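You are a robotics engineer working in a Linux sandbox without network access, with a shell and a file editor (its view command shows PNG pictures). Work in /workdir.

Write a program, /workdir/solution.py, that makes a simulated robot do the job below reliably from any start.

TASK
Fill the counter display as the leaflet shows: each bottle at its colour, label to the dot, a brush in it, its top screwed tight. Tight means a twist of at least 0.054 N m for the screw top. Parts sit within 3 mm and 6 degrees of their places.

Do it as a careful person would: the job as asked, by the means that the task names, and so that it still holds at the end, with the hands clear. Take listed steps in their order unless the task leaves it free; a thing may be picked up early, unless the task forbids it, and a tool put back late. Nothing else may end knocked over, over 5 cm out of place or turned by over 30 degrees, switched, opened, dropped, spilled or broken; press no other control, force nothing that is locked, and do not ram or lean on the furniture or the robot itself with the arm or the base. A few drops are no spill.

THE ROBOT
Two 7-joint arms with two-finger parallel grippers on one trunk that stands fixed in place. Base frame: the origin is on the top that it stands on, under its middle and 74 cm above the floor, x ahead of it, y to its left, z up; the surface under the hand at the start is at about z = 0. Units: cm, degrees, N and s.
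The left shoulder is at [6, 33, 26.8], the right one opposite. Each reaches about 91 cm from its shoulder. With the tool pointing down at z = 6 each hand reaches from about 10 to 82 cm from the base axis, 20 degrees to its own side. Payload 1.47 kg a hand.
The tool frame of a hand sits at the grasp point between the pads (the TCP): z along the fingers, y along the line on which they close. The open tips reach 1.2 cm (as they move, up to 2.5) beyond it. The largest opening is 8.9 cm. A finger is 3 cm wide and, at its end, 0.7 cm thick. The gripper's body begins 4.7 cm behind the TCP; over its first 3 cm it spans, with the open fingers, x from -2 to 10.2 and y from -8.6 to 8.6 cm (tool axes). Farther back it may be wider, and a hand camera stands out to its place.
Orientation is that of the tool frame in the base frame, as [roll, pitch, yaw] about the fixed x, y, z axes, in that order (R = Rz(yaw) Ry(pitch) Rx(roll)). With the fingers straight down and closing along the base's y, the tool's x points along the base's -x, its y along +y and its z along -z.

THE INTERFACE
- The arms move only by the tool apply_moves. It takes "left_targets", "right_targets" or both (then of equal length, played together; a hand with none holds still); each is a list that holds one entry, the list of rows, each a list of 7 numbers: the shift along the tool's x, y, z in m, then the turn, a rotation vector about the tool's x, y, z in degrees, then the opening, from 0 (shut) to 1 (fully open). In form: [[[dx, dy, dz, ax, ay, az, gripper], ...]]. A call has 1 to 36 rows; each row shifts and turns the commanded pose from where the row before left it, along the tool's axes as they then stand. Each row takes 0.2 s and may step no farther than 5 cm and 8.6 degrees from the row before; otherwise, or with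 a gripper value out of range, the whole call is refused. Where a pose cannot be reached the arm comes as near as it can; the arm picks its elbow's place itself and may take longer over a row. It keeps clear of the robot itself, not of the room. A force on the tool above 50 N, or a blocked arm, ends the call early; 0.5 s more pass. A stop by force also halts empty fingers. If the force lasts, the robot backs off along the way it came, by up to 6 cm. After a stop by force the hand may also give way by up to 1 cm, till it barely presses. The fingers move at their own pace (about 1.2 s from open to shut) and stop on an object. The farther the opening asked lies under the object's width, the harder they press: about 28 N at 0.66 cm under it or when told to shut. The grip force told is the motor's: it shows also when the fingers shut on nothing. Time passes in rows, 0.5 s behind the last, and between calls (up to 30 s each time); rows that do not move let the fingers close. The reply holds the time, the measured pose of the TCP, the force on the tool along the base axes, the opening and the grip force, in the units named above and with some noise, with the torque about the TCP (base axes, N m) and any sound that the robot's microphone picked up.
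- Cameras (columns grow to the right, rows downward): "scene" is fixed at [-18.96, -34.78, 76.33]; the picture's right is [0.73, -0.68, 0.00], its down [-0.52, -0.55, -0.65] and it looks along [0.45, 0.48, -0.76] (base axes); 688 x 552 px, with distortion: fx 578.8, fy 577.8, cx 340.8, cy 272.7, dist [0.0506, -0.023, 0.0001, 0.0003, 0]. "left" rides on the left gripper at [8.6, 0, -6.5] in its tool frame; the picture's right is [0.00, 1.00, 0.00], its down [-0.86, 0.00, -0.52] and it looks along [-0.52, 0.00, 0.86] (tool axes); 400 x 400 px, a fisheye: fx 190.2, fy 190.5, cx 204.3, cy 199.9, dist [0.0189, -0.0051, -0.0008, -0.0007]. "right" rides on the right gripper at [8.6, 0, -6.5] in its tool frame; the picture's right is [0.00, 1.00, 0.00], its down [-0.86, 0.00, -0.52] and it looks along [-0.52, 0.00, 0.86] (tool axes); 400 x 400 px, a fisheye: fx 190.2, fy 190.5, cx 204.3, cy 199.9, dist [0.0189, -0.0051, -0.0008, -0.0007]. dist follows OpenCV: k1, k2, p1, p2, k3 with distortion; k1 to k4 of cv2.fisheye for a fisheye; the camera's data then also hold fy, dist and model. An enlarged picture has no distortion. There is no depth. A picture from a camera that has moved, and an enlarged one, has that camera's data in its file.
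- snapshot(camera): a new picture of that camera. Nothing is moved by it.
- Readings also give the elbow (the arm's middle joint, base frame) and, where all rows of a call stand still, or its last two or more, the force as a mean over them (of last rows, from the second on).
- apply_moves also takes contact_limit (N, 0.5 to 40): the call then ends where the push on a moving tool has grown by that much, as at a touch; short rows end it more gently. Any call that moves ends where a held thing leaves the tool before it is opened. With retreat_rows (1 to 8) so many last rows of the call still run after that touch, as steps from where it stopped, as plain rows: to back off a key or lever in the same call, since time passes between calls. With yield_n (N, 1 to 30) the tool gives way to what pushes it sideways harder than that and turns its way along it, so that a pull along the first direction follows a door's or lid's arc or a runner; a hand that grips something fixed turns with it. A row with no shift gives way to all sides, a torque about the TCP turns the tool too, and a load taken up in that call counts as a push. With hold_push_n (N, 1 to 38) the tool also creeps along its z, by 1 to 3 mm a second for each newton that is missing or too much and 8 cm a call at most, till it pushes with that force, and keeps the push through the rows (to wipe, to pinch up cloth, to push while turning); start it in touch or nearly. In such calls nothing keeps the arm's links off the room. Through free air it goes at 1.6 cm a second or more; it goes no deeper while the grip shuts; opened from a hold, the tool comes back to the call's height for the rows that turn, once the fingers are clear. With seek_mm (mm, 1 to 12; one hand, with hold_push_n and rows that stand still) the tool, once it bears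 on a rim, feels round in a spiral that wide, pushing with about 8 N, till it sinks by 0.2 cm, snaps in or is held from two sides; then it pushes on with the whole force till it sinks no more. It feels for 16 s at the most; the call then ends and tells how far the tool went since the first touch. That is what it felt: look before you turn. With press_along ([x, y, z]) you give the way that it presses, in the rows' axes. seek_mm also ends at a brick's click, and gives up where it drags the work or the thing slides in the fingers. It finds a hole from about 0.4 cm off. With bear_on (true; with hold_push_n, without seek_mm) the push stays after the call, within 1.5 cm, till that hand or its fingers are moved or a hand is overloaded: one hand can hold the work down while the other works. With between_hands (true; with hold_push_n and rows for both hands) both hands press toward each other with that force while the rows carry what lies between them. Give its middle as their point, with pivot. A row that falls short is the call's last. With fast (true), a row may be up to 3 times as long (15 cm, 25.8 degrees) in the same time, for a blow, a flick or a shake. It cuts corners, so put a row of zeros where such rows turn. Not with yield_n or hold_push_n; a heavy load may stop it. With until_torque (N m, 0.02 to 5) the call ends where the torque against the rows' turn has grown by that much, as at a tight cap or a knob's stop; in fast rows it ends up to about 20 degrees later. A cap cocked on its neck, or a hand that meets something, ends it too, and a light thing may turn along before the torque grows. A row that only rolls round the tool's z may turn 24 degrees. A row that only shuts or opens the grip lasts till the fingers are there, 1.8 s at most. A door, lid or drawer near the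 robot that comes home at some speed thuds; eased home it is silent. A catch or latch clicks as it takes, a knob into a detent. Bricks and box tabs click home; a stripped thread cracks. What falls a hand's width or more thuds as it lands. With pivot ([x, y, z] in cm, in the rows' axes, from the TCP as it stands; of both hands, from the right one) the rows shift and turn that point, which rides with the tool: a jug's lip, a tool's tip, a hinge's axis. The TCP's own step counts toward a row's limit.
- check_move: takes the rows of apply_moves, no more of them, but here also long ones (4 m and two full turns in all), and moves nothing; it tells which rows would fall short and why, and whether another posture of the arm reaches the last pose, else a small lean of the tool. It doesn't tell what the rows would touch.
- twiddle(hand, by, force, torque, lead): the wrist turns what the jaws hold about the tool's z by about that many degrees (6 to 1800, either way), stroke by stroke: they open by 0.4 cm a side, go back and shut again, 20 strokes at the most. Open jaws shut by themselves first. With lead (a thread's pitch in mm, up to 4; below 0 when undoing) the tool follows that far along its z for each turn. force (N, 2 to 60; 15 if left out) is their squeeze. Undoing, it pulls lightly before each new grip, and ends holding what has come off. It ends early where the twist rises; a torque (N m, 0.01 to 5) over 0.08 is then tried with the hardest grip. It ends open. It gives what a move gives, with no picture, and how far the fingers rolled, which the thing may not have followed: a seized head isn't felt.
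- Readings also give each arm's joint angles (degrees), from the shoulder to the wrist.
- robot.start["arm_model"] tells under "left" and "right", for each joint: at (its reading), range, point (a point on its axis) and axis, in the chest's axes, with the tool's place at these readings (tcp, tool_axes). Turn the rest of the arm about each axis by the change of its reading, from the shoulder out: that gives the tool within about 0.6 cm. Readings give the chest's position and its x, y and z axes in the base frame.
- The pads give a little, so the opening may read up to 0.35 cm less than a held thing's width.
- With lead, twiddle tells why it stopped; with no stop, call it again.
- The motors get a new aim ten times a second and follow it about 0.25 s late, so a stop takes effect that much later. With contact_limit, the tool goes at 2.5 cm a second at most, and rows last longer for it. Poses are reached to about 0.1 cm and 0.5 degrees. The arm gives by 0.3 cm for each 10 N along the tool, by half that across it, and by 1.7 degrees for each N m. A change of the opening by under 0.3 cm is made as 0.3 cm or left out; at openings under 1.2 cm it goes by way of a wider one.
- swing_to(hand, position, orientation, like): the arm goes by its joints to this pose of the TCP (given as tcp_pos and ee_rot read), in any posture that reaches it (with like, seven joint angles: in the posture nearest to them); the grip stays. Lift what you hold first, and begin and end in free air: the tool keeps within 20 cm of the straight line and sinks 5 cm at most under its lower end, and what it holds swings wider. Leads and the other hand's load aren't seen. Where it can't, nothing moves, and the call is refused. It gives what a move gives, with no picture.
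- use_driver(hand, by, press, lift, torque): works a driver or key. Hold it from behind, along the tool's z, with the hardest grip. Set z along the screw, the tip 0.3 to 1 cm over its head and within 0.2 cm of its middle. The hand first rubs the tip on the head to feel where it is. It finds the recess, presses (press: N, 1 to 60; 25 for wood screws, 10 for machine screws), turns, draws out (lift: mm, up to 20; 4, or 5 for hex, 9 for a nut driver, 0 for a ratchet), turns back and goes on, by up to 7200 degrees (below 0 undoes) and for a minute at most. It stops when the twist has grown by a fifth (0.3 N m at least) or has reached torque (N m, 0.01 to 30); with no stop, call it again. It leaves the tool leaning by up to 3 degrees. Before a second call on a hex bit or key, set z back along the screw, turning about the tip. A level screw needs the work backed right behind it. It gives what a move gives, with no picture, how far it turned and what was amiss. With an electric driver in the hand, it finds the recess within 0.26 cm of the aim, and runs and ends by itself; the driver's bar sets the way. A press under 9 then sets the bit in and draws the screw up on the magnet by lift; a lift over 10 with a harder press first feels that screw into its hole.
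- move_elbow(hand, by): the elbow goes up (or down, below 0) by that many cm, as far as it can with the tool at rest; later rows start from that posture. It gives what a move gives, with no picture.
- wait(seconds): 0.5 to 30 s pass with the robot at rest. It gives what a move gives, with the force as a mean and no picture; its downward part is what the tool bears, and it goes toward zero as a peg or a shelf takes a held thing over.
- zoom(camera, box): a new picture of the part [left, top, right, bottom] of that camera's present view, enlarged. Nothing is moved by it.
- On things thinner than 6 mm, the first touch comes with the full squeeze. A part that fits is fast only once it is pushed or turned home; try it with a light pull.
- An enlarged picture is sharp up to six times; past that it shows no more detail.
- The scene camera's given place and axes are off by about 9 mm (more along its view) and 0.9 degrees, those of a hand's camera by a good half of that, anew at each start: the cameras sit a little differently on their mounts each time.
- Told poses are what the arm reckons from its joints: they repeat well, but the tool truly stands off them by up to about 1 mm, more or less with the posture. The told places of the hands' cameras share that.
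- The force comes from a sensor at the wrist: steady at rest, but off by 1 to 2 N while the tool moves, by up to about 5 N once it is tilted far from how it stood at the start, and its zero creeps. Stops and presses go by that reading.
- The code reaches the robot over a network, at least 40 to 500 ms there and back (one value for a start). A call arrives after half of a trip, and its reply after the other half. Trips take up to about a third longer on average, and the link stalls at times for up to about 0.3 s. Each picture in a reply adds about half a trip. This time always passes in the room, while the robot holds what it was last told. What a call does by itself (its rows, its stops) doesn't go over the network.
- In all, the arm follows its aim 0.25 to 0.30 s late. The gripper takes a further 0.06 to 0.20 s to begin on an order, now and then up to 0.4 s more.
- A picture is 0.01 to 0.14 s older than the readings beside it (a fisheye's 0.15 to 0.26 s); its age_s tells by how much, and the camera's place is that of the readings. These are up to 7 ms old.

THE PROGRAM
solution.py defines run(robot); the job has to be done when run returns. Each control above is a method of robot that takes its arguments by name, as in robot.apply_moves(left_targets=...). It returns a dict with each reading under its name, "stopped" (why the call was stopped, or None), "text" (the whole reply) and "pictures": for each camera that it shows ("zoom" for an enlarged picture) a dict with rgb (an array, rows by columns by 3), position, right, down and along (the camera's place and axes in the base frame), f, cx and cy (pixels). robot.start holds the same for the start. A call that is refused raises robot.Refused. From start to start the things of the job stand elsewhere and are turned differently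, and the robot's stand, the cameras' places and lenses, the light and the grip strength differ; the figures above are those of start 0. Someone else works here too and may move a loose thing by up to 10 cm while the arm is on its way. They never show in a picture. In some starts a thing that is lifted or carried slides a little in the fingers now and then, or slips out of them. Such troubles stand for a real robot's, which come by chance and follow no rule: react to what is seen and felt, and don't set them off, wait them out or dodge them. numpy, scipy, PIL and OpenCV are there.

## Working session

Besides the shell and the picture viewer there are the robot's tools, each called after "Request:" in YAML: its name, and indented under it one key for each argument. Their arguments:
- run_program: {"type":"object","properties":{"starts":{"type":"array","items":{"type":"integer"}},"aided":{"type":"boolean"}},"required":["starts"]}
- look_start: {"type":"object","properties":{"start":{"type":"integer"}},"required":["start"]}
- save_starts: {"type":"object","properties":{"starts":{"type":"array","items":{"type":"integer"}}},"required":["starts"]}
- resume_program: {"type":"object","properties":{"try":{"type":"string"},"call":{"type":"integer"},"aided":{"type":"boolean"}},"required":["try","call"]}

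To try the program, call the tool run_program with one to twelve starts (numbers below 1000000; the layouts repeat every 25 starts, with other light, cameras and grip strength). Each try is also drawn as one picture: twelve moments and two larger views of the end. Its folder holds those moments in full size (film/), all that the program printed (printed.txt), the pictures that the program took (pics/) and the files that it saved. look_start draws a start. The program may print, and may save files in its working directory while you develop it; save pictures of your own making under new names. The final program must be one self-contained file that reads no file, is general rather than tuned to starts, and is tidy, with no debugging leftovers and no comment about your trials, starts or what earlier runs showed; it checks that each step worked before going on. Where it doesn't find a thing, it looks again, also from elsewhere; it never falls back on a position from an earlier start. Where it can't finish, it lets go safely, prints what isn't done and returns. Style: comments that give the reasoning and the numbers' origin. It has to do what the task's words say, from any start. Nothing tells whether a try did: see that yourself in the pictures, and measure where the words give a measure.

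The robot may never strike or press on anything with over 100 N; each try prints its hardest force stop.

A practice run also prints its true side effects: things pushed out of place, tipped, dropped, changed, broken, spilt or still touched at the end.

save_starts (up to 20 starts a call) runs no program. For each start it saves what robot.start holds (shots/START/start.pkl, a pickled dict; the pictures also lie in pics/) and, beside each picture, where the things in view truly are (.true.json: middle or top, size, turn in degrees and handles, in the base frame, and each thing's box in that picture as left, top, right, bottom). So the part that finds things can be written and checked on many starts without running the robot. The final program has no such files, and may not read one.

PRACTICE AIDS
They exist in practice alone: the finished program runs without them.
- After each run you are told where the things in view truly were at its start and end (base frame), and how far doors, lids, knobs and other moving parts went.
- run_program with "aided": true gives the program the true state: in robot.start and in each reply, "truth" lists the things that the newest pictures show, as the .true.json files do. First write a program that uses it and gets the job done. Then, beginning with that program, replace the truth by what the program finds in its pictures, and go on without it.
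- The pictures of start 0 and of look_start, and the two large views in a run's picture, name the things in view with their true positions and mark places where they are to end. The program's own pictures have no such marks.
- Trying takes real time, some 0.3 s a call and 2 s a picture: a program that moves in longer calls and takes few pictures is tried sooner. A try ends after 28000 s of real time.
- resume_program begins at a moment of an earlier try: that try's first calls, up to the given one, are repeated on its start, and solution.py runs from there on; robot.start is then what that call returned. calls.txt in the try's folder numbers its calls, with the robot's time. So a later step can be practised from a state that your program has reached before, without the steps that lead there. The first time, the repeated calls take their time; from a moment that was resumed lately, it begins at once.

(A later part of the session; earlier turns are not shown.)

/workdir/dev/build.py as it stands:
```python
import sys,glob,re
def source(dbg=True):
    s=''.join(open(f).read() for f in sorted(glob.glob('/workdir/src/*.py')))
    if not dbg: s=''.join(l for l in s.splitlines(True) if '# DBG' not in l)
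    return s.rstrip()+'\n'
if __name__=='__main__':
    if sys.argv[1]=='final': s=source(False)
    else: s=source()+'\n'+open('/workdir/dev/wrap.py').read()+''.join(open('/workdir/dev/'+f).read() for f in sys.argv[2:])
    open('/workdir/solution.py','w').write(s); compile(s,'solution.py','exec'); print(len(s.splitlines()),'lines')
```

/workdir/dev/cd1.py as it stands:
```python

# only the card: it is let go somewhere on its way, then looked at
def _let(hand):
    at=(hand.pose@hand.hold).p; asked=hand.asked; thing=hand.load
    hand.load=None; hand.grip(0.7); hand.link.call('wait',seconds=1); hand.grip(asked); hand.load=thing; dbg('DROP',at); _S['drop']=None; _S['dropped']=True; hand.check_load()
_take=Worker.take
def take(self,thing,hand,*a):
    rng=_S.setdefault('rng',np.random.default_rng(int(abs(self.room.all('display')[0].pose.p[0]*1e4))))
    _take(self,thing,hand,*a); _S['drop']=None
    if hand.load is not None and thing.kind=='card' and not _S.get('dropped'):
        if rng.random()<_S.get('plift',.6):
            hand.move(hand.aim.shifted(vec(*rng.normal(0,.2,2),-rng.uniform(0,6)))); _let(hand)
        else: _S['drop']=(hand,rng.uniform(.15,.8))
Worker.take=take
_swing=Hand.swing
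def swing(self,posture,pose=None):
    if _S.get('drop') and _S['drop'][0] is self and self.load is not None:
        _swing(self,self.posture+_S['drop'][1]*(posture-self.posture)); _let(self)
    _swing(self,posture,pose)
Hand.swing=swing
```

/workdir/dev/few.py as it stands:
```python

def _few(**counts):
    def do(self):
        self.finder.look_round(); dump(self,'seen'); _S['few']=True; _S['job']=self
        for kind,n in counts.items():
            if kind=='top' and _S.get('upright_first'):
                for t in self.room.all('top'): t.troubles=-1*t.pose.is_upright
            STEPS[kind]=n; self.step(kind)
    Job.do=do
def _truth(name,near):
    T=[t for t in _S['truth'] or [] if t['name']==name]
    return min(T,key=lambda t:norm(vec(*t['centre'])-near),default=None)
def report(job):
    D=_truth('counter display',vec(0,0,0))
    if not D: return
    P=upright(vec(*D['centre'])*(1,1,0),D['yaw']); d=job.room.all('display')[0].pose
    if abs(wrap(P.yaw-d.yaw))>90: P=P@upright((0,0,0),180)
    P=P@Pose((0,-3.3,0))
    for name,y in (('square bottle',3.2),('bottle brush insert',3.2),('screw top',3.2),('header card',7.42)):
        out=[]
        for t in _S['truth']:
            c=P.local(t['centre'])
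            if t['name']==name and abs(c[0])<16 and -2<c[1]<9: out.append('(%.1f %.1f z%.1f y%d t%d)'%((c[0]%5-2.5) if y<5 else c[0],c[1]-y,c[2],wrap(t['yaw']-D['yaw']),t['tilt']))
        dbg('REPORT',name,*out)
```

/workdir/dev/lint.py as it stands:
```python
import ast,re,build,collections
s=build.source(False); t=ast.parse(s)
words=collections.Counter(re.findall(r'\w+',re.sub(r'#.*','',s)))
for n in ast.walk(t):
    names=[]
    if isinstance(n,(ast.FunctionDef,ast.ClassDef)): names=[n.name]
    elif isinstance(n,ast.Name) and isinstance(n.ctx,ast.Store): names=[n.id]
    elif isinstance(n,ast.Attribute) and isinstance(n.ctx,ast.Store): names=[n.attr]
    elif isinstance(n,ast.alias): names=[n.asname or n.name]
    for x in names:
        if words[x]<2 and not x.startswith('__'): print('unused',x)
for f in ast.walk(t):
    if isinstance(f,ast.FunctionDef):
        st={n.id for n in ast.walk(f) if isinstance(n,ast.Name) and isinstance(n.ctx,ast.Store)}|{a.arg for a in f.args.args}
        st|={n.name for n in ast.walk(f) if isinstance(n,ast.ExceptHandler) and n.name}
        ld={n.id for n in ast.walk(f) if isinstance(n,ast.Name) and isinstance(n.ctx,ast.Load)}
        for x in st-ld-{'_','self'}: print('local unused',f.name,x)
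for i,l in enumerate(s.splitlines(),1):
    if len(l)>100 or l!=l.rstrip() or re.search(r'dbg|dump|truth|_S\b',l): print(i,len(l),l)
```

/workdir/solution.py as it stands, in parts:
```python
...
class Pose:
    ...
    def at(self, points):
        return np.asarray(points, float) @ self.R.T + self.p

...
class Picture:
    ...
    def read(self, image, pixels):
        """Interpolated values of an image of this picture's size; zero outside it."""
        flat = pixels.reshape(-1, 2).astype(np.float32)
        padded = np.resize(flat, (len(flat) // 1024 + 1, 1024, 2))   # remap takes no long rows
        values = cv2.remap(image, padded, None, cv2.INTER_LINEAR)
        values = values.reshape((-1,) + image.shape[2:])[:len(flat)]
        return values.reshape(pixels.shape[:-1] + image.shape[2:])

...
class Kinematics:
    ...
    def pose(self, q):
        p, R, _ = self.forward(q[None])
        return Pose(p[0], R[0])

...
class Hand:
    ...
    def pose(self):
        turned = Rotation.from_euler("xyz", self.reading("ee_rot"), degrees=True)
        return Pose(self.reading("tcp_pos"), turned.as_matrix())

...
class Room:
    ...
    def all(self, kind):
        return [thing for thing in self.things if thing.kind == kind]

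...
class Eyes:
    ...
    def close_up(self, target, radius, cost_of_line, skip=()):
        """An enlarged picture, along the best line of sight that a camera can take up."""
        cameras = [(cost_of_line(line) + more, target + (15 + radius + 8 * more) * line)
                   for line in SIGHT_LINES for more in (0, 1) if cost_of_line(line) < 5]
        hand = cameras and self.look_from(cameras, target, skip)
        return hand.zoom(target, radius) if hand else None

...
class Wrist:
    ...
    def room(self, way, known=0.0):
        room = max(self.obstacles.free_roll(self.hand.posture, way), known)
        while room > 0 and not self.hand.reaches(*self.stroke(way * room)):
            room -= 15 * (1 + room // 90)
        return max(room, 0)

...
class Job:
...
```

```bash
cd /workdir; cat src/70_eyes.py src/67_card.py src/15_things.py
```

```text
# ======================================================================================
# Looking: where to hold a camera, and what its pictures add to the room
# ======================================================================================

SIGHT_LINES = [UP] + [level(yaw) * np.cos(np.radians(rise)) + UP * np.sin(np.radians(rise))
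                      for rise in (72, 55, 40) for yaw in range(0, 360, 20)]
# Bottles and tops fit by 0.75 or more, a riser's leg by 0.65 at most. A brush's bristles
# hardly show, but nothing else fits its shape by more than 0.5.
GOOD_FIT = {"bottle": 0.69, "top": 0.69, "brush": 0.55}


def from_above(line):
    return np.degrees(np.arccos(min(line[2], 1.0))) / 12


def sight_of(thing):
    """The middle and the radius of a picture in which a thing can be measured."""
    if thing.kind == "card":
        return thing.base.middle, 10
    return thing.pose.at(CORES[thing.kind].mean(axis=0)), 4


class Eyes:
    def __init__(self, room, mover):
        self.room, self.mover = room, mover
        self.forget()

    def forget(self):
        self.survey = []    # whole pictures of the table as it stands now
        self.dot_colours = [[] for _ in DOTS]

    def take_up(self, options, target, skip=(), sight=True):
        """Bring a hand to the best of (cost, (hand, pose)) that sees the target."""
        skip = [*skip, *(thing for thing in self.room.things
                         if Solids(thing.boxes()).distance(target) < 1)]
        obstacles = {hand: self.mover.obstacles(hand, target) for hand in self.room.hands}
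        screens = {hand: self.mover.obstacles(hand, target, skip) for hand in self.room.hands}

        def solve(option):
            hand, pose = option
            if pose.p[2] - 2.5 < TRAVEL_FLOOR + 1:
                return None
            for cost, posture, _ in obstacles[hand].postures([pose], self.mover.balls(hand), 2):
                if not sight or screens[hand].sees(posture, pose.at(hand.mount.place), target):
                    return cost, (hand, posture, pose)
            return None

        options = [(cost + self.mover.cost_of(option[0]), option) for cost, option in options]
        for hand, posture, pose in itertools.islice(ranked(options, solve), 3):
            try:
                self.mover.go(hand, posture, pose, target)
                hand.move(pose, rest=0)
                return hand
            except Trouble:
                dbg("view failed", _sys.exc_info()[1])  # DBG
                continue
        return None

    def look_from(self, cameras, target, skip=(), hands=None, sight=True):
        """Hold a camera at the best of (cost, place), with the target clear of the fingers."""
        options = []
        costs, places = vec(*[cost for cost, _ in cameras]), vec(*[p for _, p in cameras])
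        for hand in hands or self.room.hands:
            if norm((target - hand.arm.shoulder)[:2]) > 85:
                continue
            for yaw, tilt in itertools.product(range(0, 360, 30), (10, -15, 35)):
                R = tool_down(yaw, tilt)
                right, down, along = ((target - places) @ R @ CAMERA_AXES).T
                sideways, upward = np.degrees(np.arctan2([right, -down], along))
                # The fingertips come into view 7 degrees under the picture's middle, and
                # the fisheye grows blurred toward its edge.
                cost = costs + (abs(tilt - 10) + np.hypot(sideways, upward)) / 80
                options += [(cost[i], (hand, Pose(places[i] - R @ hand.mount.place, R)))
                            for i in np.flatnonzero((np.abs(sideways) < 30) & (upward > 4)
                                                    & (upward < 38))]
        return self.take_up(options, target, skip, sight)

    def close_up(self, target, radius, cost_of_line, skip=()):
        """An enlarged picture, along the best line of sight that a camera can take up."""
        cameras = [(cost_of_line(line) + more, target + (15 + radius + 8 * more) * line)
                   for line in SIGHT_LINES for more in (0, 1) if cost_of_line(line) < 5]
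        hand = cameras and self.look_from(cameras, target, skip)
        return hand.zoom(target, radius) if hand else None

    def overview(self, x, y, height=38.0, hands=None):
        """Add a whole picture from about this place, looking down."""
        cameras = [(norm(vec(*shift)) / 6, vec(x, y, height) + shift)
                   for shift in itertools.product((0, 6), (-6, 0, 6), (0, 6))]
        hand = self.look_from(cameras, vec(x, y, 0), hands=hands, sight=False)
        return hand and self.add(hand.snapshot())

    def add(self, picture):
        self.survey.append(picture)
        # The walls can't stand nearer than the table reaches.
        points = grid(np.arange(5, 45, 2), np.arange(-120, 121), [0])[:, :, 0]
        seen = points[0, picture.sample(picture.bare, points).mean(axis=0) > 0.25, 1]
        self.room.sides = [min([self.room.sides[0], *seen + 1]),
                           max([self.room.sides[1], *seen - 1])]
        return picture

    def find_display(self, before=None):
        """The display's pose, from anywhere on the table or from near where it was before."""
        y0 = 0 if before is None else before.p[1]
        yaws = range(0, 360, 4) if before is None else before.yaw + np.arange(-60, 61, 3)
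        for x, y in ((30, 0), (30, 25), (30, -25), (15, 15), (15, -15), (40, 0)):
            picture = self.overview(x, y0 + y)
            pose = picture and search_display(picture, vec(22, y0 + y, 0), 32, yaws)
            if pose is not None and before is None:
                return pose
            if pose is not None:
                picture = self.close_up(pose.at((0, 0, DISPLAY_TOP)), 15,
                                        lambda line: from_above(line) / 2 + 2 * line @ pose.R[:, 1],
                                        self.room.things)
                dots = measure_dots(picture, pose, 1.5) if picture else {}
                if len(dots) > 3 and self.are_right(picture, dots):
                    return display_from_dots(dots, pose)
        raise Trouble("the display is not to be seen")

    def are_right(self, picture, dots):
        """A display that was moved by a whole pitch shows other colours at the same places."""
        return all(norm(colour_at(picture, dot + circle(0.4, 0))
                        - np.median(self.dot_colours[k], axis=0)) < 0.4 for k, dot in dots.items())

    def learn_camera(self, hand, display):
        """Fit a camera's mount to the dots.

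        Turning the hand shows where the camera sits beside the tool's axis, two heights
        show how far back, and going along the row shows how it is turned.
        """
        sightings = []
        for along, height, turned in ((-4, 15, -135), (4, 15, -45), (-4, 15, 45), (4, 15, 135),
                                      (-17, 28, 120), (17, 28, 60), (0, 28, -60)):
            middle = display.at((along, 1.5, 0))
            outward = heading(display.p - hand.arm.shoulder)
            options = [(distance / 2 + abs(more) / 10,
                        (hand, Pose(middle + distance * level(outward + way) + UP * height,
                                    tool_down(outward + turned + more))))
                       for distance in (0, 4, 8, 12) for way in (0, -60, 60, 180)
                       for more in (0, -20, 20) if distance or not way]
            if self.take_up(options, display.at((0, 0, DISPLAY_TOP)), sight=False) is None:
                continue
            whole = self.add(hand.snapshot())
            rough = search_display(whole, display.p, 2.5, display.yaw + np.arange(-8, 9, 4))
            picture = hand.zoom(display.at((0, 0, DISPLAY_TOP)), 15)
            if rough is None or picture is None:
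                continue
            for k, dot in measure_dots(picture, rough, 1.5).items():
                sightings.append((picture, k, picture.project(dot)))
                self.dot_colours[k].append(colour_at(picture, dot + circle(0.4, 0)))
        if (len({picture for picture, _, _ in sightings}) < 4
                or len({k for _, k, _ in sightings}) < len(DOTS)):
            raise Trouble(f"the {hand.side} camera saw too few dots")
        display, miss = calibrate(hand.mount, sightings, display)
        dbg("mount", hand.side, hand.mount.place, hand.mount.twist, display.p, display.yaw, len(sightings), round(miss, 3))  # DBG
        if miss > 0.06:
            raise Trouble(f"the {hand.side} camera's views of the dots don't agree")
        return display

    def view(self, picture, thing=None):
        """A picture with all that is known taken out of it, but for one thing."""
        others = [other for other in self.room.things if other is not thing]
        return picture and View(picture, others)

    def examine(self, spot, reach):
        """The unknown small thing within some reach of a spot, or None."""
        spot = self.room.ground(spot)
        target, radius = spot + UP * 1.7, reach + 3
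        views = [self.view(self.close_up(target, radius, from_above))]
        if views[0] is None:
            return None
        score, thing = recognise(views, spot, reach)
        first = unit(views[0].picture.camera.p - spot)
        if score > 0.45 and (score < 0.75 or first[2] < 0.85 or is_toppled(thing)):
            second = self.close_up(target, radius,
                                   lambda line: from_above(line) / 2 + 4 * (line @ first > 0.9))
            views += [self.view(second)] if second else []
            score, thing = recognise(views, spot, reach)
        if score < GOOD_FIT[thing.kind] or self.room.ground(thing.middle)[2] != spot[2]:
            return None
        if thing.kind == "bottle":
            thing.colour = polish_colour(views[0].picture, thing)
        for view in views:
            read_marks(view, thing)
        return thing

    def examine_card(self, card, near):
        """Look for the card in the whole pictures; if it has fallen there, note its pose."""
        score, pose = search_card(self.survey, near)
        dbg("card search", score, (pose @ CARD_MIDDLE).p)  # DBG
        if score < 0.25:    # a fallen card scores 0.4 or more
            return
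        before, card.pose = card.pose, pose
        pictures = [self.close_up(card.middle, 13, from_above),
                    self.close_up(card.middle, 13, lambda line: 8 * abs(line[2] - 0.7) + line[0])]
        fitting, card.pose = fit_card([picture for picture in pictures if picture], pose)
        dbg("card fit", fitting, card.middle, card.pose.R[2, 2], truth_of("card", card.middle))  # DBG
        if fitting < 0.7 or not card.is_fallen_card:
            card.pose = before
        elif card.pose.R[:, 0] @ before.R[:, 0] < 0:    # its two faces look alike
            card.pose = card.pose @ upright((0, 0, 0), 180)

    def confirm(self, view, thing):
        """Measure a thing again where it is supposed to be."""
        if view is None:
            raise Missing(thing, thing.middle)
        steepness = unit(view.picture.camera.p - thing.middle)[2]
        if thing.kind == "card":
            score, pose = locate_card(view.picture, thing)
        elif thing.kind == "bottle":
            score, pose = locate([view], thing, [0], 0.2)
        else:
            score, pose = locate([view], thing)
        dbg("confirm", thing.kind, score, pose.p - thing.pose.p, pose.gap(thing.pose)[1], steepness)  # DBG
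        # Seen from low down, a thing stands against more than the table.
        if score < (0.55 if steepness > 0.65 else 0.35):
            if thing.has_stayed:
                thing.has_stayed = False
                return
            raise Missing(thing, thing.middle)
        if thing.kind == "bottle":
            # Unless the view is steep, the neck hides the edge that tells how far off it is.
            pose = thing.pose.toward(pose, float(np.clip((steepness - 0.82) / 0.12, 0, 1)))
        elif steepness < 0.65 and thing.kind != "card":
            pose = thing.pose.toward(pose, 0.5)
        thing.pose = pose

    def is_in_seat(self, thing):
        """Look from above whether a brush is in its hole, or the card's rest in its place."""
        picture = self.close_up(*sight_of(thing), from_above)
        thing.has_stayed = False
        try:
            self.confirm(self.view(picture, thing), thing)
        except Missing:
            return False
        return True

    def study(self, thing):
        """Look at a thing until its label or its open end is known."""
        for _ in range(3):
            if thing.is_oriented:
                return
            normals = vec(*[face.R[:, 2] for face in faces(thing)])[np.isnan(thing.marks)]

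            def cost_of_line(line):
                facing = normals @ line
                return 5.5 - 3.5 * np.sum(np.minimum(facing[facing > 0.42], 0.6))

            picture = self.close_up(thing.middle, 4.5, cost_of_line)
            if picture is None:
                return
            read_marks(self.view(picture, thing), thing)
            dbg("marks", thing.kind, thing.marks)  # DBG

    def measure_display(self, hand, near):
        """Set the display's pose from the dots that a hand sees about a place in it."""
        display = self.room.all("display")[0]
        dots = {}
        for x, radius in ((near[0], 9), (0.6 * near[0], 15)):
            picture = hand.zoom(display.pose.at((x, 0.5, DISPLAY_TOP)), radius)
            more = measure_dots(picture, display.pose, 0.8) if picture else {}
            if not self.are_right(picture, more):
                raise Missing(display, display.middle)
            dots.update(more)
            if len(dots) >= 2:
                break
        if not dots:
            hand.failed_postures.append(hand.posture)
            raise Missing(display, display.middle)
        pose = display_from_dots(dots, display.pose)
        dbg("dots", list(dots), pose.local(display.pose.at(near)) - near, wrap(pose.yaw - display.pose.yaw))  # DBG
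        self.room.shift(display, pose)


# ======================================================================================
# A card that has fallen: a white rectangle at any lean, with its print near the top edge
# ======================================================================================

CARD_MIDDLE = Pose(SHAPES["card"][0][0])
CARD_CORNERS = CARD_MIDDLE.at(box_corners(SHAPES["card"][0][1]))
UPSIDE_DOWN = Pose(UP * CARD_HEIGHT, rot("y", 180))


def card_points(pitch, margin=0.0):
    """Points all over the card's plane, from its middle, that keep a margin to its edges."""
    xs, zs = (np.linspace(margin - side / 2, side / 2 - margin, round(side / pitch))
              for side in (CARD_LENGTH, CARD_HEIGHT))
    return grid(xs, [0], zs)[:, 0]


def search_card(pictures, near):
    """How well a card about a place fits whole pictures, and its pose or that upside down.

    The best of many random poses give rise to the next ones, with ever smaller changes.
    """
    inner, outer = card_points(2.5, 0.7).reshape(-1, 3), card_points(2.0, -0.9)
    points = np.vstack([inner, outer[0], outer[-1], outer[1:-1, 0], outer[1:-1, -1]])
    weights = contrast(*(side(np.arange(len(points)), len(inner))
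                         for side in (np.less, np.greater_equal)))
    unprinted = [cv2.morphologyEx(picture.white, cv2.MORPH_CLOSE, np.ones((5, 5)))
                 for picture in pictures]
    random, kept, brood = np.random.default_rng(0), 60, 40
    count = 4 * kept * brood
    middles = random.uniform((-20, -20, 0), (20, 20, 7), (count, 3)) + near * (1, 1, 0)
    R = rot("z", random.uniform(0, 360, count)) @ rot("x", random.uniform(10, 110, count))
    for spread in np.geomspace(1.5, 0.1, 12):
        places = middles[:, None] + points @ R.swapaxes(1, 2)
        scores = np.mean([picture.sample(image, places) @ weights
                          for picture, image in zip(pictures, unprinted)], axis=0)
        best = np.repeat(np.argsort(-scores)[:kept], brood)
        score, pose = scores[best[0]], Pose(middles[best[0]], R[best[0]])
        changes = random.normal(0, spread, (2, len(best), 3))
        middles, R = middles[best] + changes[0], turn(8 * changes[1]) @ R[best]
    return score, pose @ CARD_MIDDLE.inverse()


def fit_card(pictures, pose):
    """How well the card's outline fits enlarged pictures, and its pose, with the print up."""
    pose, fitting, _ = fit_outline([(picture, picture.white) for picture in pictures],
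                                   CARD_CORNERS, pose, 6, (1.2, 0.8, 0.5, 0.3, 0.2, 0.15))
    points = (pose @ CARD_MIDDLE).at(card_points(0.2, 0.7))
    ink = sum(np.abs(np.diff(picture.sample(picture.white, points), axis=0)).mean(axis=0)
              for picture in pictures)
    lower, upper = (half.mean() for half in np.array_split(ink, 2))
    dbg("ink", lower, upper)  # DBG
    return fitting, pose if upper > lower else pose @ UPSIDE_DOWN


# ======================================================================================
# The things of the job. Their sizes were measured in enlarged pictures.
# ======================================================================================

# Each thing's frame has its origin under its middle and z along its upright axis. A
# bottle's label and the card's print face -y. The display's origin lies under the middle
# of its row of dots, which runs along x; the pockets and the slot lie behind it, at +y.
DISPLAY_TOP = 2.2
DOT_RADIUS = 0.9
DOTS = vec(*[(5.0 * (k - 2.5), 0.0, DISPLAY_TOP) for k in range(6)])
POCKETS = DOTS + (0.0, 3.2, -1.0)   # the middles of their floors
SLOT = vec(0.0, 7.42, 0.8)
RACK_TOP, REST_TOP = 5.0, 1.8
CARD_SEAT = vec(0.0, 0.0, 0.6)      # the floor of the rest's slot
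RACK_HOLES = vec(*[(3.5 * i, 4.0 * j, 0.8) for i in (-1, 0, 1) for j in (-0.5, 0.5)])

BOTTLE_WIDTH, BOTTLE_DIAGONAL, BOTTLE_HEIGHT = 2.8, 3.55, 4.9
NECK_WIDTH, NECK_FROM = 1.3, 3.7
TOP_WIDTH, TOP_LENGTH = 1.9, 3.4
HEAD_WIDTH, BRUSH_LENGTH = 1.2, 5.2
CARD_LENGTH, CARD_THICKNESS, CARD_HEIGHT = 16.0, 0.2, 11.0
WIDTHS = {"bottle": BOTTLE_WIDTH, "top": TOP_WIDTH, "brush": HEAD_WIDTH, "card": CARD_THICKNESS}
LENGTHS = {"bottle": BOTTLE_HEIGHT, "top": TOP_LENGTH}
BLOCKS = ("display", "rack", "rest")

# Boxes as (middle, size, rounding of the upright edges).
SHAPES = {
    "display": [((0, 3.3, 1.1), (32, 10, DISPLAY_TOP), 0)],
    "rack": [((0, 0, 2.5), (11.5, 8, RACK_TOP), 0)],
    "rest": [((0, 0, 0.9), (18, 5, REST_TOP), 0)],
    "card": [((0, 0, 5.5), (CARD_LENGTH, CARD_THICKNESS, CARD_HEIGHT), 0)],
    "bottle": [((0, 0, 1.85), (BOTTLE_WIDTH, BOTTLE_WIDTH, 3.7), 0.3),
               ((0, 0, 4.3), (1.4, 1.4, 1.2), 0.7)],
    "brush": [((0, 0, 4.7), (HEAD_WIDTH, HEAD_WIDTH, 1.0), 0.6),
              ((0, 0, 2.1), (0.4, 0.4, 4.2), 0.2)],
    "top": [((0, 0, 1.7), (TOP_WIDTH, TOP_WIDTH, TOP_LENGTH), 0.95)],
}

# Balls (x, y, z, radius) that cover a thing while it is carried.
LOAD_BALLS = {
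    "card": [(x, 0, z, 1.0) for x in np.linspace(-7.3, 7.3, 7) for z in (0.8, 4, 7, 10.2)],
    "bottle": [(0, 0, 1.7, 2.3), (0, 0, 4.2, 0.9)],
    "brush": [(0, 0, z, 0.6) for z in (0.5, 2, 3.4, 4.7)],
    "top": [(0, 0, 1.0, 1.3), (0, 0, 2.4, 1.3)],
}


class Thing:
    def __init__(self, kind, pose, base=None):
        self.kind, self.pose = kind, pose
        self.base = base        # the rack, rest or display in which it sits
        self.home = None        # the number of its pocket, once it is in the display
        self.colour = None
        self.turned, self.is_tight = 0.0, False     # how far a top is screwed on
        self.troubles = 0
        self.has_stayed = False     # it seemed to be gone, but a better view found it in place
        # How plainly each side shows its label or open end (see MARKS); NaN till it is seen.
        self.marks = np.full({"bottle": 4, "top": 2}.get(kind, 1), np.nan)

    @property
    def is_oriented(self):
        return self.marks[0] >= 1 or not np.isnan(self.marks[1:]).any()

    @property
    def is_fallen_card(self):
        return self.kind == "card" and self.pose.R[2, 2] < 0.99

    def boxes(self):
        return [(self.pose @ Pose(middle), size, rounding)
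                for middle, size, rounding in SHAPES[self.kind]]

    @property
    def middle(self):
        return self.pose.at(SHAPES[self.kind][0][0])
```

```bash
cd /workdir/dev; cat wrap.py; cat > cd3.py <<'EOF'

_few(card=1)
_wd=Job.withdraw
def wd(self):
    _wd(self)
    d=self.room.all('display')[0]
    self.eyes.close_up(d.pose.at((0,3,5)),17,lambda v: abs(v[2]-.64)*4+3+3*v@d.pose.R[:,1],self.room.things)
    report(self)
Job.withdraw=wd
EOF
python3 build.py dev few.py cd1.py cd3.py; python3 lint.py; python3 -c "import ast;ast.parse(open('/workdir/solution.py').read())"
```

```text
# ---- development wrapper ----
import pickle as _pk, time as _tm, sys as _sys, traceback as _tb
np.set_printoptions(precision=2,suppress=True,linewidth=250)
_S={'log':[],'t':0,'f':None,'truth':None,'link':None}
def dbg(*a):
    if _S['f'] is None: _S['f']=open('trace.txt','w')
    print('%.0f'%_S['t'],*[round(float(x),2) if isinstance(x,(float,np.floating)) else x for x in a],file=_S['f'],flush=True)
_call=Link.call
def _logged(self,control,**a):
    _S['link']=self; q0=control=='swing_to' and self.readings[a['hand']+'_joint angles']
    try: r=_call(self,control,**a)
    except Trouble as e:
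        h=a.get('hand'); dbg('REFUSED',control,e,h and np.array(a.get('like',[])),h and self.readings[h+'_joint angles'],h and self.readings[('left' if h=='right' else 'right')+'_joint angles']); raise
    _S['t']=self.readings['time']; _S['n']=_S.get('n',0)+1
    if control=='swing_to':
        _S.setdefault('swings',[]).append(dict(t=_S['t'],hand=a['hand'],q0=q0,like=a['like'],q1=r[a['hand']+'_joint angles'],oq=r[('left' if a['hand']=='right' else 'right')+'_joint angles'],stopped=r['stopped']))
        if r['stopped'] and 'force' in r['stopped']: dbg('CRASH',_S['swings'][-1],r[a['hand']+'_wrist_force'])
    if r.get('truth') is not None: _S['truth']=r['truth']
    odd=[l for l in r['text'].split('\n') if not l.startswith(('left_','right_','chest','time','left joints','right joints','head pan','stops so far')) and 'changed by as much' not in l]
    odd=[l[:200] for l in odd]
    if odd and control not in('snapshot','zoom'): dbg('  TEXT',control,odd)
    if control in('snapshot','zoom'): _S['data']={k:v for k,v in list(r['pictures'].values())[0].items() if k!='rgb'}
    return r
Link.call=_logged
def _wrap_pic(name):
    f=getattr(Hand,name)
    def g(self,*a):
        p=f(self,*a)
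        if p is not None:
            p.n=len(_S['log']); fr=_sys._getframe(1)
            _S['log'].append(dict(tag=fr.f_code.co_name,up=fr.f_back.f_code.co_name,side=self.side,data=_S['data'],tool=(p.tool.p,p.tool.R),truth=_S['truth'],t=_S['t'],args=a,q=self.posture,oq=np.array(self.link.readings[('left' if self.side=='right' else 'right')+'_joint angles']),w=self.opening,load=self.load and (self.load.kind,self.hold.p,self.hold.R),call=_S['n']))
            _S.setdefault('mounts',{})[self.side]=self.mount
        return p
    setattr(Hand,name,g)
_wrap_pic('snapshot'); _wrap_pic('zoom')
def _finish(main):
    def run(robot):
        t0=_tm.time(); _S['start']={k:v for k,v in robot.start.items() if k!='pictures'}
        try: main(robot)
        except Exception: dbg(_tb.format_exc()); print(_tb.format_exc()[-600:])
        _pk.dump(dict(swings=_S.get('swings'),log=_S['log'],start=_S['start'],mounts={s:(m.place,m.twist) for s,m in _S.get('mounts',{}).items()}),open('log.pkl','wb')); dbg('END real',_tm.time()-t0,'cpu',_tm.process_time())
    return run
if 'run' in globals(): run=_finish(run)
def _state(job):
    def P(p): return p and (p.p,p.R)
    T=job.room.things
    return dict(things=[dict(kind=t.kind,pose=P(t.pose),base=T.index(t.base) if t.base in T else None,home=t.home,marks=t.marks,colour=t.colour) for t in T],
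      hands=[dict(side=h.side,load=T.index(h.load) if h.load in T else None,hold=P(h.hold),asked=h.asked,failed=list(h.failed_postures),mount=(h.mount.place,h.mount.twist)) for h in job.room.hands],
      readings={k:v for k,v in job.link.readings.items() if k not in('pictures','truth')},sides=job.room.sides,field=job.room.furniture.field.astype(np.float16),working=job.mover.working and job.mover.working.side,dots=job.eyes.dot_colours)
def dump(job,name):
    _S['k']=_S.get('k',0)+1
    if _S['k']<12: _pk.dump(_state(job),open('state_%s_%d.pkl'%(name,_S['t']),'wb'))
def truth_of(kind,near):
    N={'bottle':'square bottle','brush':'bottle brush insert','top':'screw top','card':'header card','display':'counter display'}
    T=[t for t in _S['truth'] or [] if t['name']==N[kind]]
    t=min(T,key=lambda t:norm(vec(*t['centre'])-near),default=None)
    return t and (vec(*t['centre'])-near,t['yaw'],t['tilt'])
3214 lines
unused run
```

```bash
cd /workdir; cat src/40_hand.py; sed -n 1,110p src/25_fitting.py
```

```text
# ======================================================================================
# Moving a hand and looking with it
# ======================================================================================

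class Link:
    """The robot's controls, with its newest readings."""

    def __init__(self, robot):
        self.robot, self.readings = robot, robot.start

    def call(self, control, **arguments):
        try:
            reply = getattr(self.robot, control)(**arguments)
        except self.robot.Refused as refusal:
            raise Refusal(str(refusal)) from refusal
        if "left_tcp_pos" in reply:
            self.readings = reply
        return reply


class Hand:
    def __init__(self, link, side):
        self.link, self.side = link, side
        self.arm = Kinematics(link.readings, side)
        self.mount = Mount()
        self.lens = link.readings["pictures"][side]
        self.aim = self.pose    # the commanded pose, from which rows count
        self.asked = min(self.opening, FULL_OPENING)
        self.load = None        # the thing that it holds
        self.hold = None        # that thing's pose in the tool frame
        self.width = 0.0        # and its width between the pads
        self.has_missed = False     # the load didn't go in with this hold
        self.failed_postures = []

    def reading(self, name):
        return np.array(self.link.readings[f"{self.side}_{name}"], float)

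    @property
    def pose(self):
        turned = Rotation.from_euler("xyz", self.reading("ee_rot"), degrees=True)
        return Pose(self.reading("tcp_pos"), turned.as_matrix())

    @property
    def posture(self):
        return self.reading("joint angles")

    @property
    def opening(self):
        return float(self.reading("gripper_width"))

    @property
    def is_empty(self):
        """The fingers are told to shut 0.8 cm under the width; the pads give by half that."""
        return self.opening < self.asked + min(0.35, 0.4 * self.width)

    def check_load(self):
        if self.load is not None and self.is_empty:
            thing, self.load = self.load, None
            raise Missing(thing, self.pose.p)

    def rows(self, path):
        return [[*(a.local(b.p) / 100).tolist(), *rotvec(a.R.T @ b.R).tolist(),
                 self.asked / FULL_OPENING] for a, b in zip(path, path[1:])]

    def move(self, *poses, step=4.0, angle=8.0, rest=1, **limits):
        """Go straight through the poses and rest some rows. Tells if a limit stopped it."""
        path = along_path([self.aim, *poses], step, angle) + [poses[-1]] * rest
        for first in range(0, len(path) - 1, 36):
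            part = path[first:first + 37]
            targets = {f"{self.side}_targets": [self.rows(part)]}
            stopped = self.link.call("apply_moves", **targets, **limits)["stopped"]
            self.aim = part[-1]
            if stopped:
                # After a stop the commanded pose lies on the path, as far as the tool got.
                here = self.pose
                self.aim = min(along_path(part, 0.02, 0.25),
                               key=lambda p: norm(vec(*p.gap(here)) * (1, 0.1)))
            distance, turned = self.aim.gap(self.pose)
            # The commanded pose isn't told and drifts from the sum of the rows, while the
            # measured one sticks some 0.03 cm off it: halfway between them is the best guess.
            astray = distance > 0.6 or turned > 3.0
            self.aim = self.aim.toward(self.pose, 1.0 if astray else 0.5)
            self.check_load()
            if stopped:
                return stopped
            if astray:
                self.failed_postures.append(self.posture)
                raise Trouble(f"the {self.side} hand fell short by {distance:.1f} cm")
        return None

    def reaches(self, *poses):
        """Ask the robot whether it would get through these poses: it keeps clear of itself."""
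        rows = self.rows(along_path([self.aim, *poses], 2.0, 20.0))
        reply = self.link.call("check_move", **{f"{self.side}_targets": [rows]})
        return "fall short" not in reply["text"]

    def check_reach(self, *poses):
        if not self.reaches(*poses):
            self.failed_postures.append(self.posture)
            raise Refusal(f"the {self.side} arm would fall short from this posture")

    def press(self, force, **seek):
        """Push straight down for a moment; with seek_mm, feel round till the load sinks."""
        targets = {f"{self.side}_targets": [self.rows([self.aim] * 9)]}
        self.link.call("apply_moves", **targets, hold_push_n=force, **seek,
                       press_along=(-UP @ self.aim.R).tolist())
        self.aim = self.pose

    def grip(self, opening):
        self.asked = float(np.clip(opening, 0.0, FULL_OPENING))
        targets = {f"{self.side}_targets": [self.rows([self.aim, self.aim])]}
        self.link.call("apply_moves", **targets)

    def swing(self, posture, pose=None):
        """Go by the joints to a posture; its pose may be given more exactly."""
        pose = pose or self.arm.pose(posture)
        angles = Rotation.from_matrix(pose.R).as_euler("xyz", degrees=True)
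        reply = self.link.call("swing_to", hand=self.side, position=pose.p.tolist(),
                               orientation=angles.tolist(), like=posture.tolist())
        distance, turned = pose.gap(self.pose)
        astray = reply["stopped"] or distance > 1.0 or turned > 4.0
        self.aim = self.pose if astray else pose
        self.check_load()
        if astray:
            raise Trouble(f"the {self.side} arm's swing ended early: {reply['stopped']}")

    def snapshot(self):
        data = self.link.call("snapshot", camera=self.side)["pictures"][self.side]
        return Picture(data, self.pose, self.mount)

    def zoom(self, point, radius):
        """An enlarged picture of a ball about a point, or None if that is out of view."""
        direction = Pose(self.pose.at(self.mount.place), self.pose.R @ CAMERA_AXES).local(point)
        whole = Picture(self.lens, self.pose, self.mount)
        middle, size = whole.pixels(direction), min(whole.rgb.shape[:2])
        if not whole.inside(middle, 20):
            return None
        # Enlarging more than six times shows no more detail.
        half = np.clip(whole.focal[0] * np.arctan(radius / norm(direction)), size / 12, size / 3)
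        middle = np.clip(middle, half, size - half)
        box = [int(round(v)) for v in (*(middle - half), *(middle + half))]
        data = self.link.call("zoom", camera=self.side, box=box)["pictures"]["zoom"]
        return Picture(data, self.pose, self.mount)


# ======================================================================================
# Fitting shapes to pictures: first a coarse search, then their outlines
# ======================================================================================

def circle(radius, z, count=24):
    a = np.linspace(0, 2 * np.pi, count, endpoint=False)
    return np.c_[radius * np.cos(a), radius * np.sin(a), np.full(count, z)]


def patch(middle, half, pitch, z):
    """A level square of points about a middle."""
    steps = pitch * np.arange(-round(half / pitch), round(half / pitch) + 1)
    return grid(middle[0] + steps, middle[1] + steps, [z])[:, :, 0]


def correlate(values, weights):
    return cv2.filter2D(values.astype(np.float32), -1, weights.astype(np.float32),
                        borderType=cv2.BORDER_CONSTANT)


def contrast(inside, outside):
    """Weights that give the mean of one region less the mean of another."""
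    return inside / inside.sum() - outside / outside.sum()


def within(local, middle, half):
    return np.all(np.abs(local[..., :2] - middle) <= half, axis=-1)


def best_place(points, scores, yaws, near=None, reach=None):
    """The best score and its pose, from scores(yaw) on a patch of points."""
    barred = 0.0 if near is None else 1e6 * (norm(points[..., :2] - near[:2]) > reach)
    best = (-np.inf, None)
    for yaw in yaws:
        score = scores(yaw) - barred
        i = np.unravel_index(score.argmax(), score.shape)
        if score[i] > best[0]:
            best = (float(score[i]), upright(points[i] * (1, 1, 0), yaw))
    return best


def outline(picture, points, count=64):
    """Points spread along the outline of a convex shape, and its normals in the picture."""
    pixels = picture.project(points)
    ring = cv2.convexHull(pixels.astype(np.float32), returnPoints=False)[:, 0]
    sides = np.roll(pixels[ring], -1, axis=0) - pixels[ring]
    ends = np.cumsum(norm(sides))
    places = (np.arange(count) + 0.5) / count * ends[-1]
    i = np.searchsorted(ends, places)
    share = ((ends[i] - places) / norm(sides[i]))[:, None]
    return (share * points[ring[i]] + (1 - share) * points[np.roll(ring, -1)[i]],
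            unit(sides[i, ::-1] * (1, -1)))


def adjusted(pose, change, about):
    """Shift along x and y; further numbers turn about z, shift along it, and turn about x, y."""
    x, y, yaw, z, roll, pitch = np.pad(change, (0, 6 - len(change)))
    turned = turn(np.degrees([roll, pitch, yaw]))
    return Pose(about + turned @ (pose.p - about) + (x, y, z), turned @ pose.R)


def fit_outline(views, points, pose, freedoms=3, reaches=(0.4, 0.25, 0.15, 0.1), counts=None):
    """Move a convex shape until its outline lies where each view's image falls off.

    views are pairs of a picture and an image of it that is high on the shape. Blur makes a
    shape look larger or smaller all round, so each view's outline may also grow.
    counts(picture, points, normals) may tell which parts of the outline are to be used.
    Gives the pose, the share of the outline that fits, and the growth.
    """
    for reach in reaches:
        about = pose.at(points.mean(axis=0))
        offsets = np.linspace(-reach, reach, 41)
        slopes, misses, strengths, whole = [], [], [], 0
        for index, (picture, image) in enumerate(views):
            edge, normals = outline(picture, pose.at(points))
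            scale = picture.focal[0] / picture.camera.local(about)[2]    # pixels to the cm
            pixels = picture.project(edge)
            probes = pixels[:, None] + normals[:, None] * (offsets * scale)[:, None]
            apron = normals[:, None] * max(1.5, 0.04 * scale)
            fall = picture.read(image, probes - apron) - picture.read(image, probes + apron)
            used = counts(picture, edge, normals) if counts else np.full(len(edge), True)
            seen, whole = used & picture.inside(probes, 3).all(axis=1), whole + used.sum()
            fall *= 1 - 0.3 * (offsets / reach) ** 2
            peak = np.maximum(fall - 0.7 * fall.max(axis=1, keepdims=True), 0) + 1e-9
            peak[np.abs(offsets - offsets[fall.argmax(axis=1), None]) > 0.08] = 0
            misses.append((peak @ offsets / peak.sum(axis=1))[seen])
            strengths.append(fall.max(axis=1)[seen])
            nudged = [adjusted(pose, change, about).at(pose.local(edge))
                      for change in 0.01 * np.eye(freedoms)]
            slope = [np.sum((picture.project(p) - pixels) * normals, axis=1) / (0.01 * scale)
                     for p in nudged]
            growth = np.tile(np.arange(len(views)) == index, (len(edge), 1))
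            slopes.append(np.c_[np.transpose(slope), growth][seen])
        slopes, misses, strengths = map(np.concatenate, (slopes, misses, strengths))
        sharp = strengths > 0.12
        if sharp.sum() < 12:
            return pose, 0.0, 0.0
        weights = sharp * np.minimum(strengths, 0.4) / 0.4
        damping = np.diag([0.05] * freedoms + [3.0] * len(views))
        left = misses * 0
        for _ in range(5):
            robust = weights / (1 + (left / (0.2 * reach)) ** 2)
            change = np.linalg.solve(slopes.T * robust @ slopes + damping,
                                     slopes.T @ (robust * misses))
            left = misses - slopes @ change
        pose = adjusted(pose, change[:freedoms], about)
    fitting = np.sum(sharp & (np.abs(left) < 0.6 * reach))
    return pose, fitting / max(len(sharp), 0.62 * whole), float(change[freedoms:].mean())
```

```bash
cd /workdir; grep -n "SETBACKS =" -B3 -A3 src/*.py
```

```text
src/00_head.py-37-
src/00_head.py-38-
src/00_head.py-39-# A fit may break down on a picture that doesn't show what it should; that is a trouble too.
src/00_head.py:40:SETBACKS = (Trouble, ValueError, IndexError, cv2.error)
src/00_head.py-41-
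src/00_head.py-42-
```

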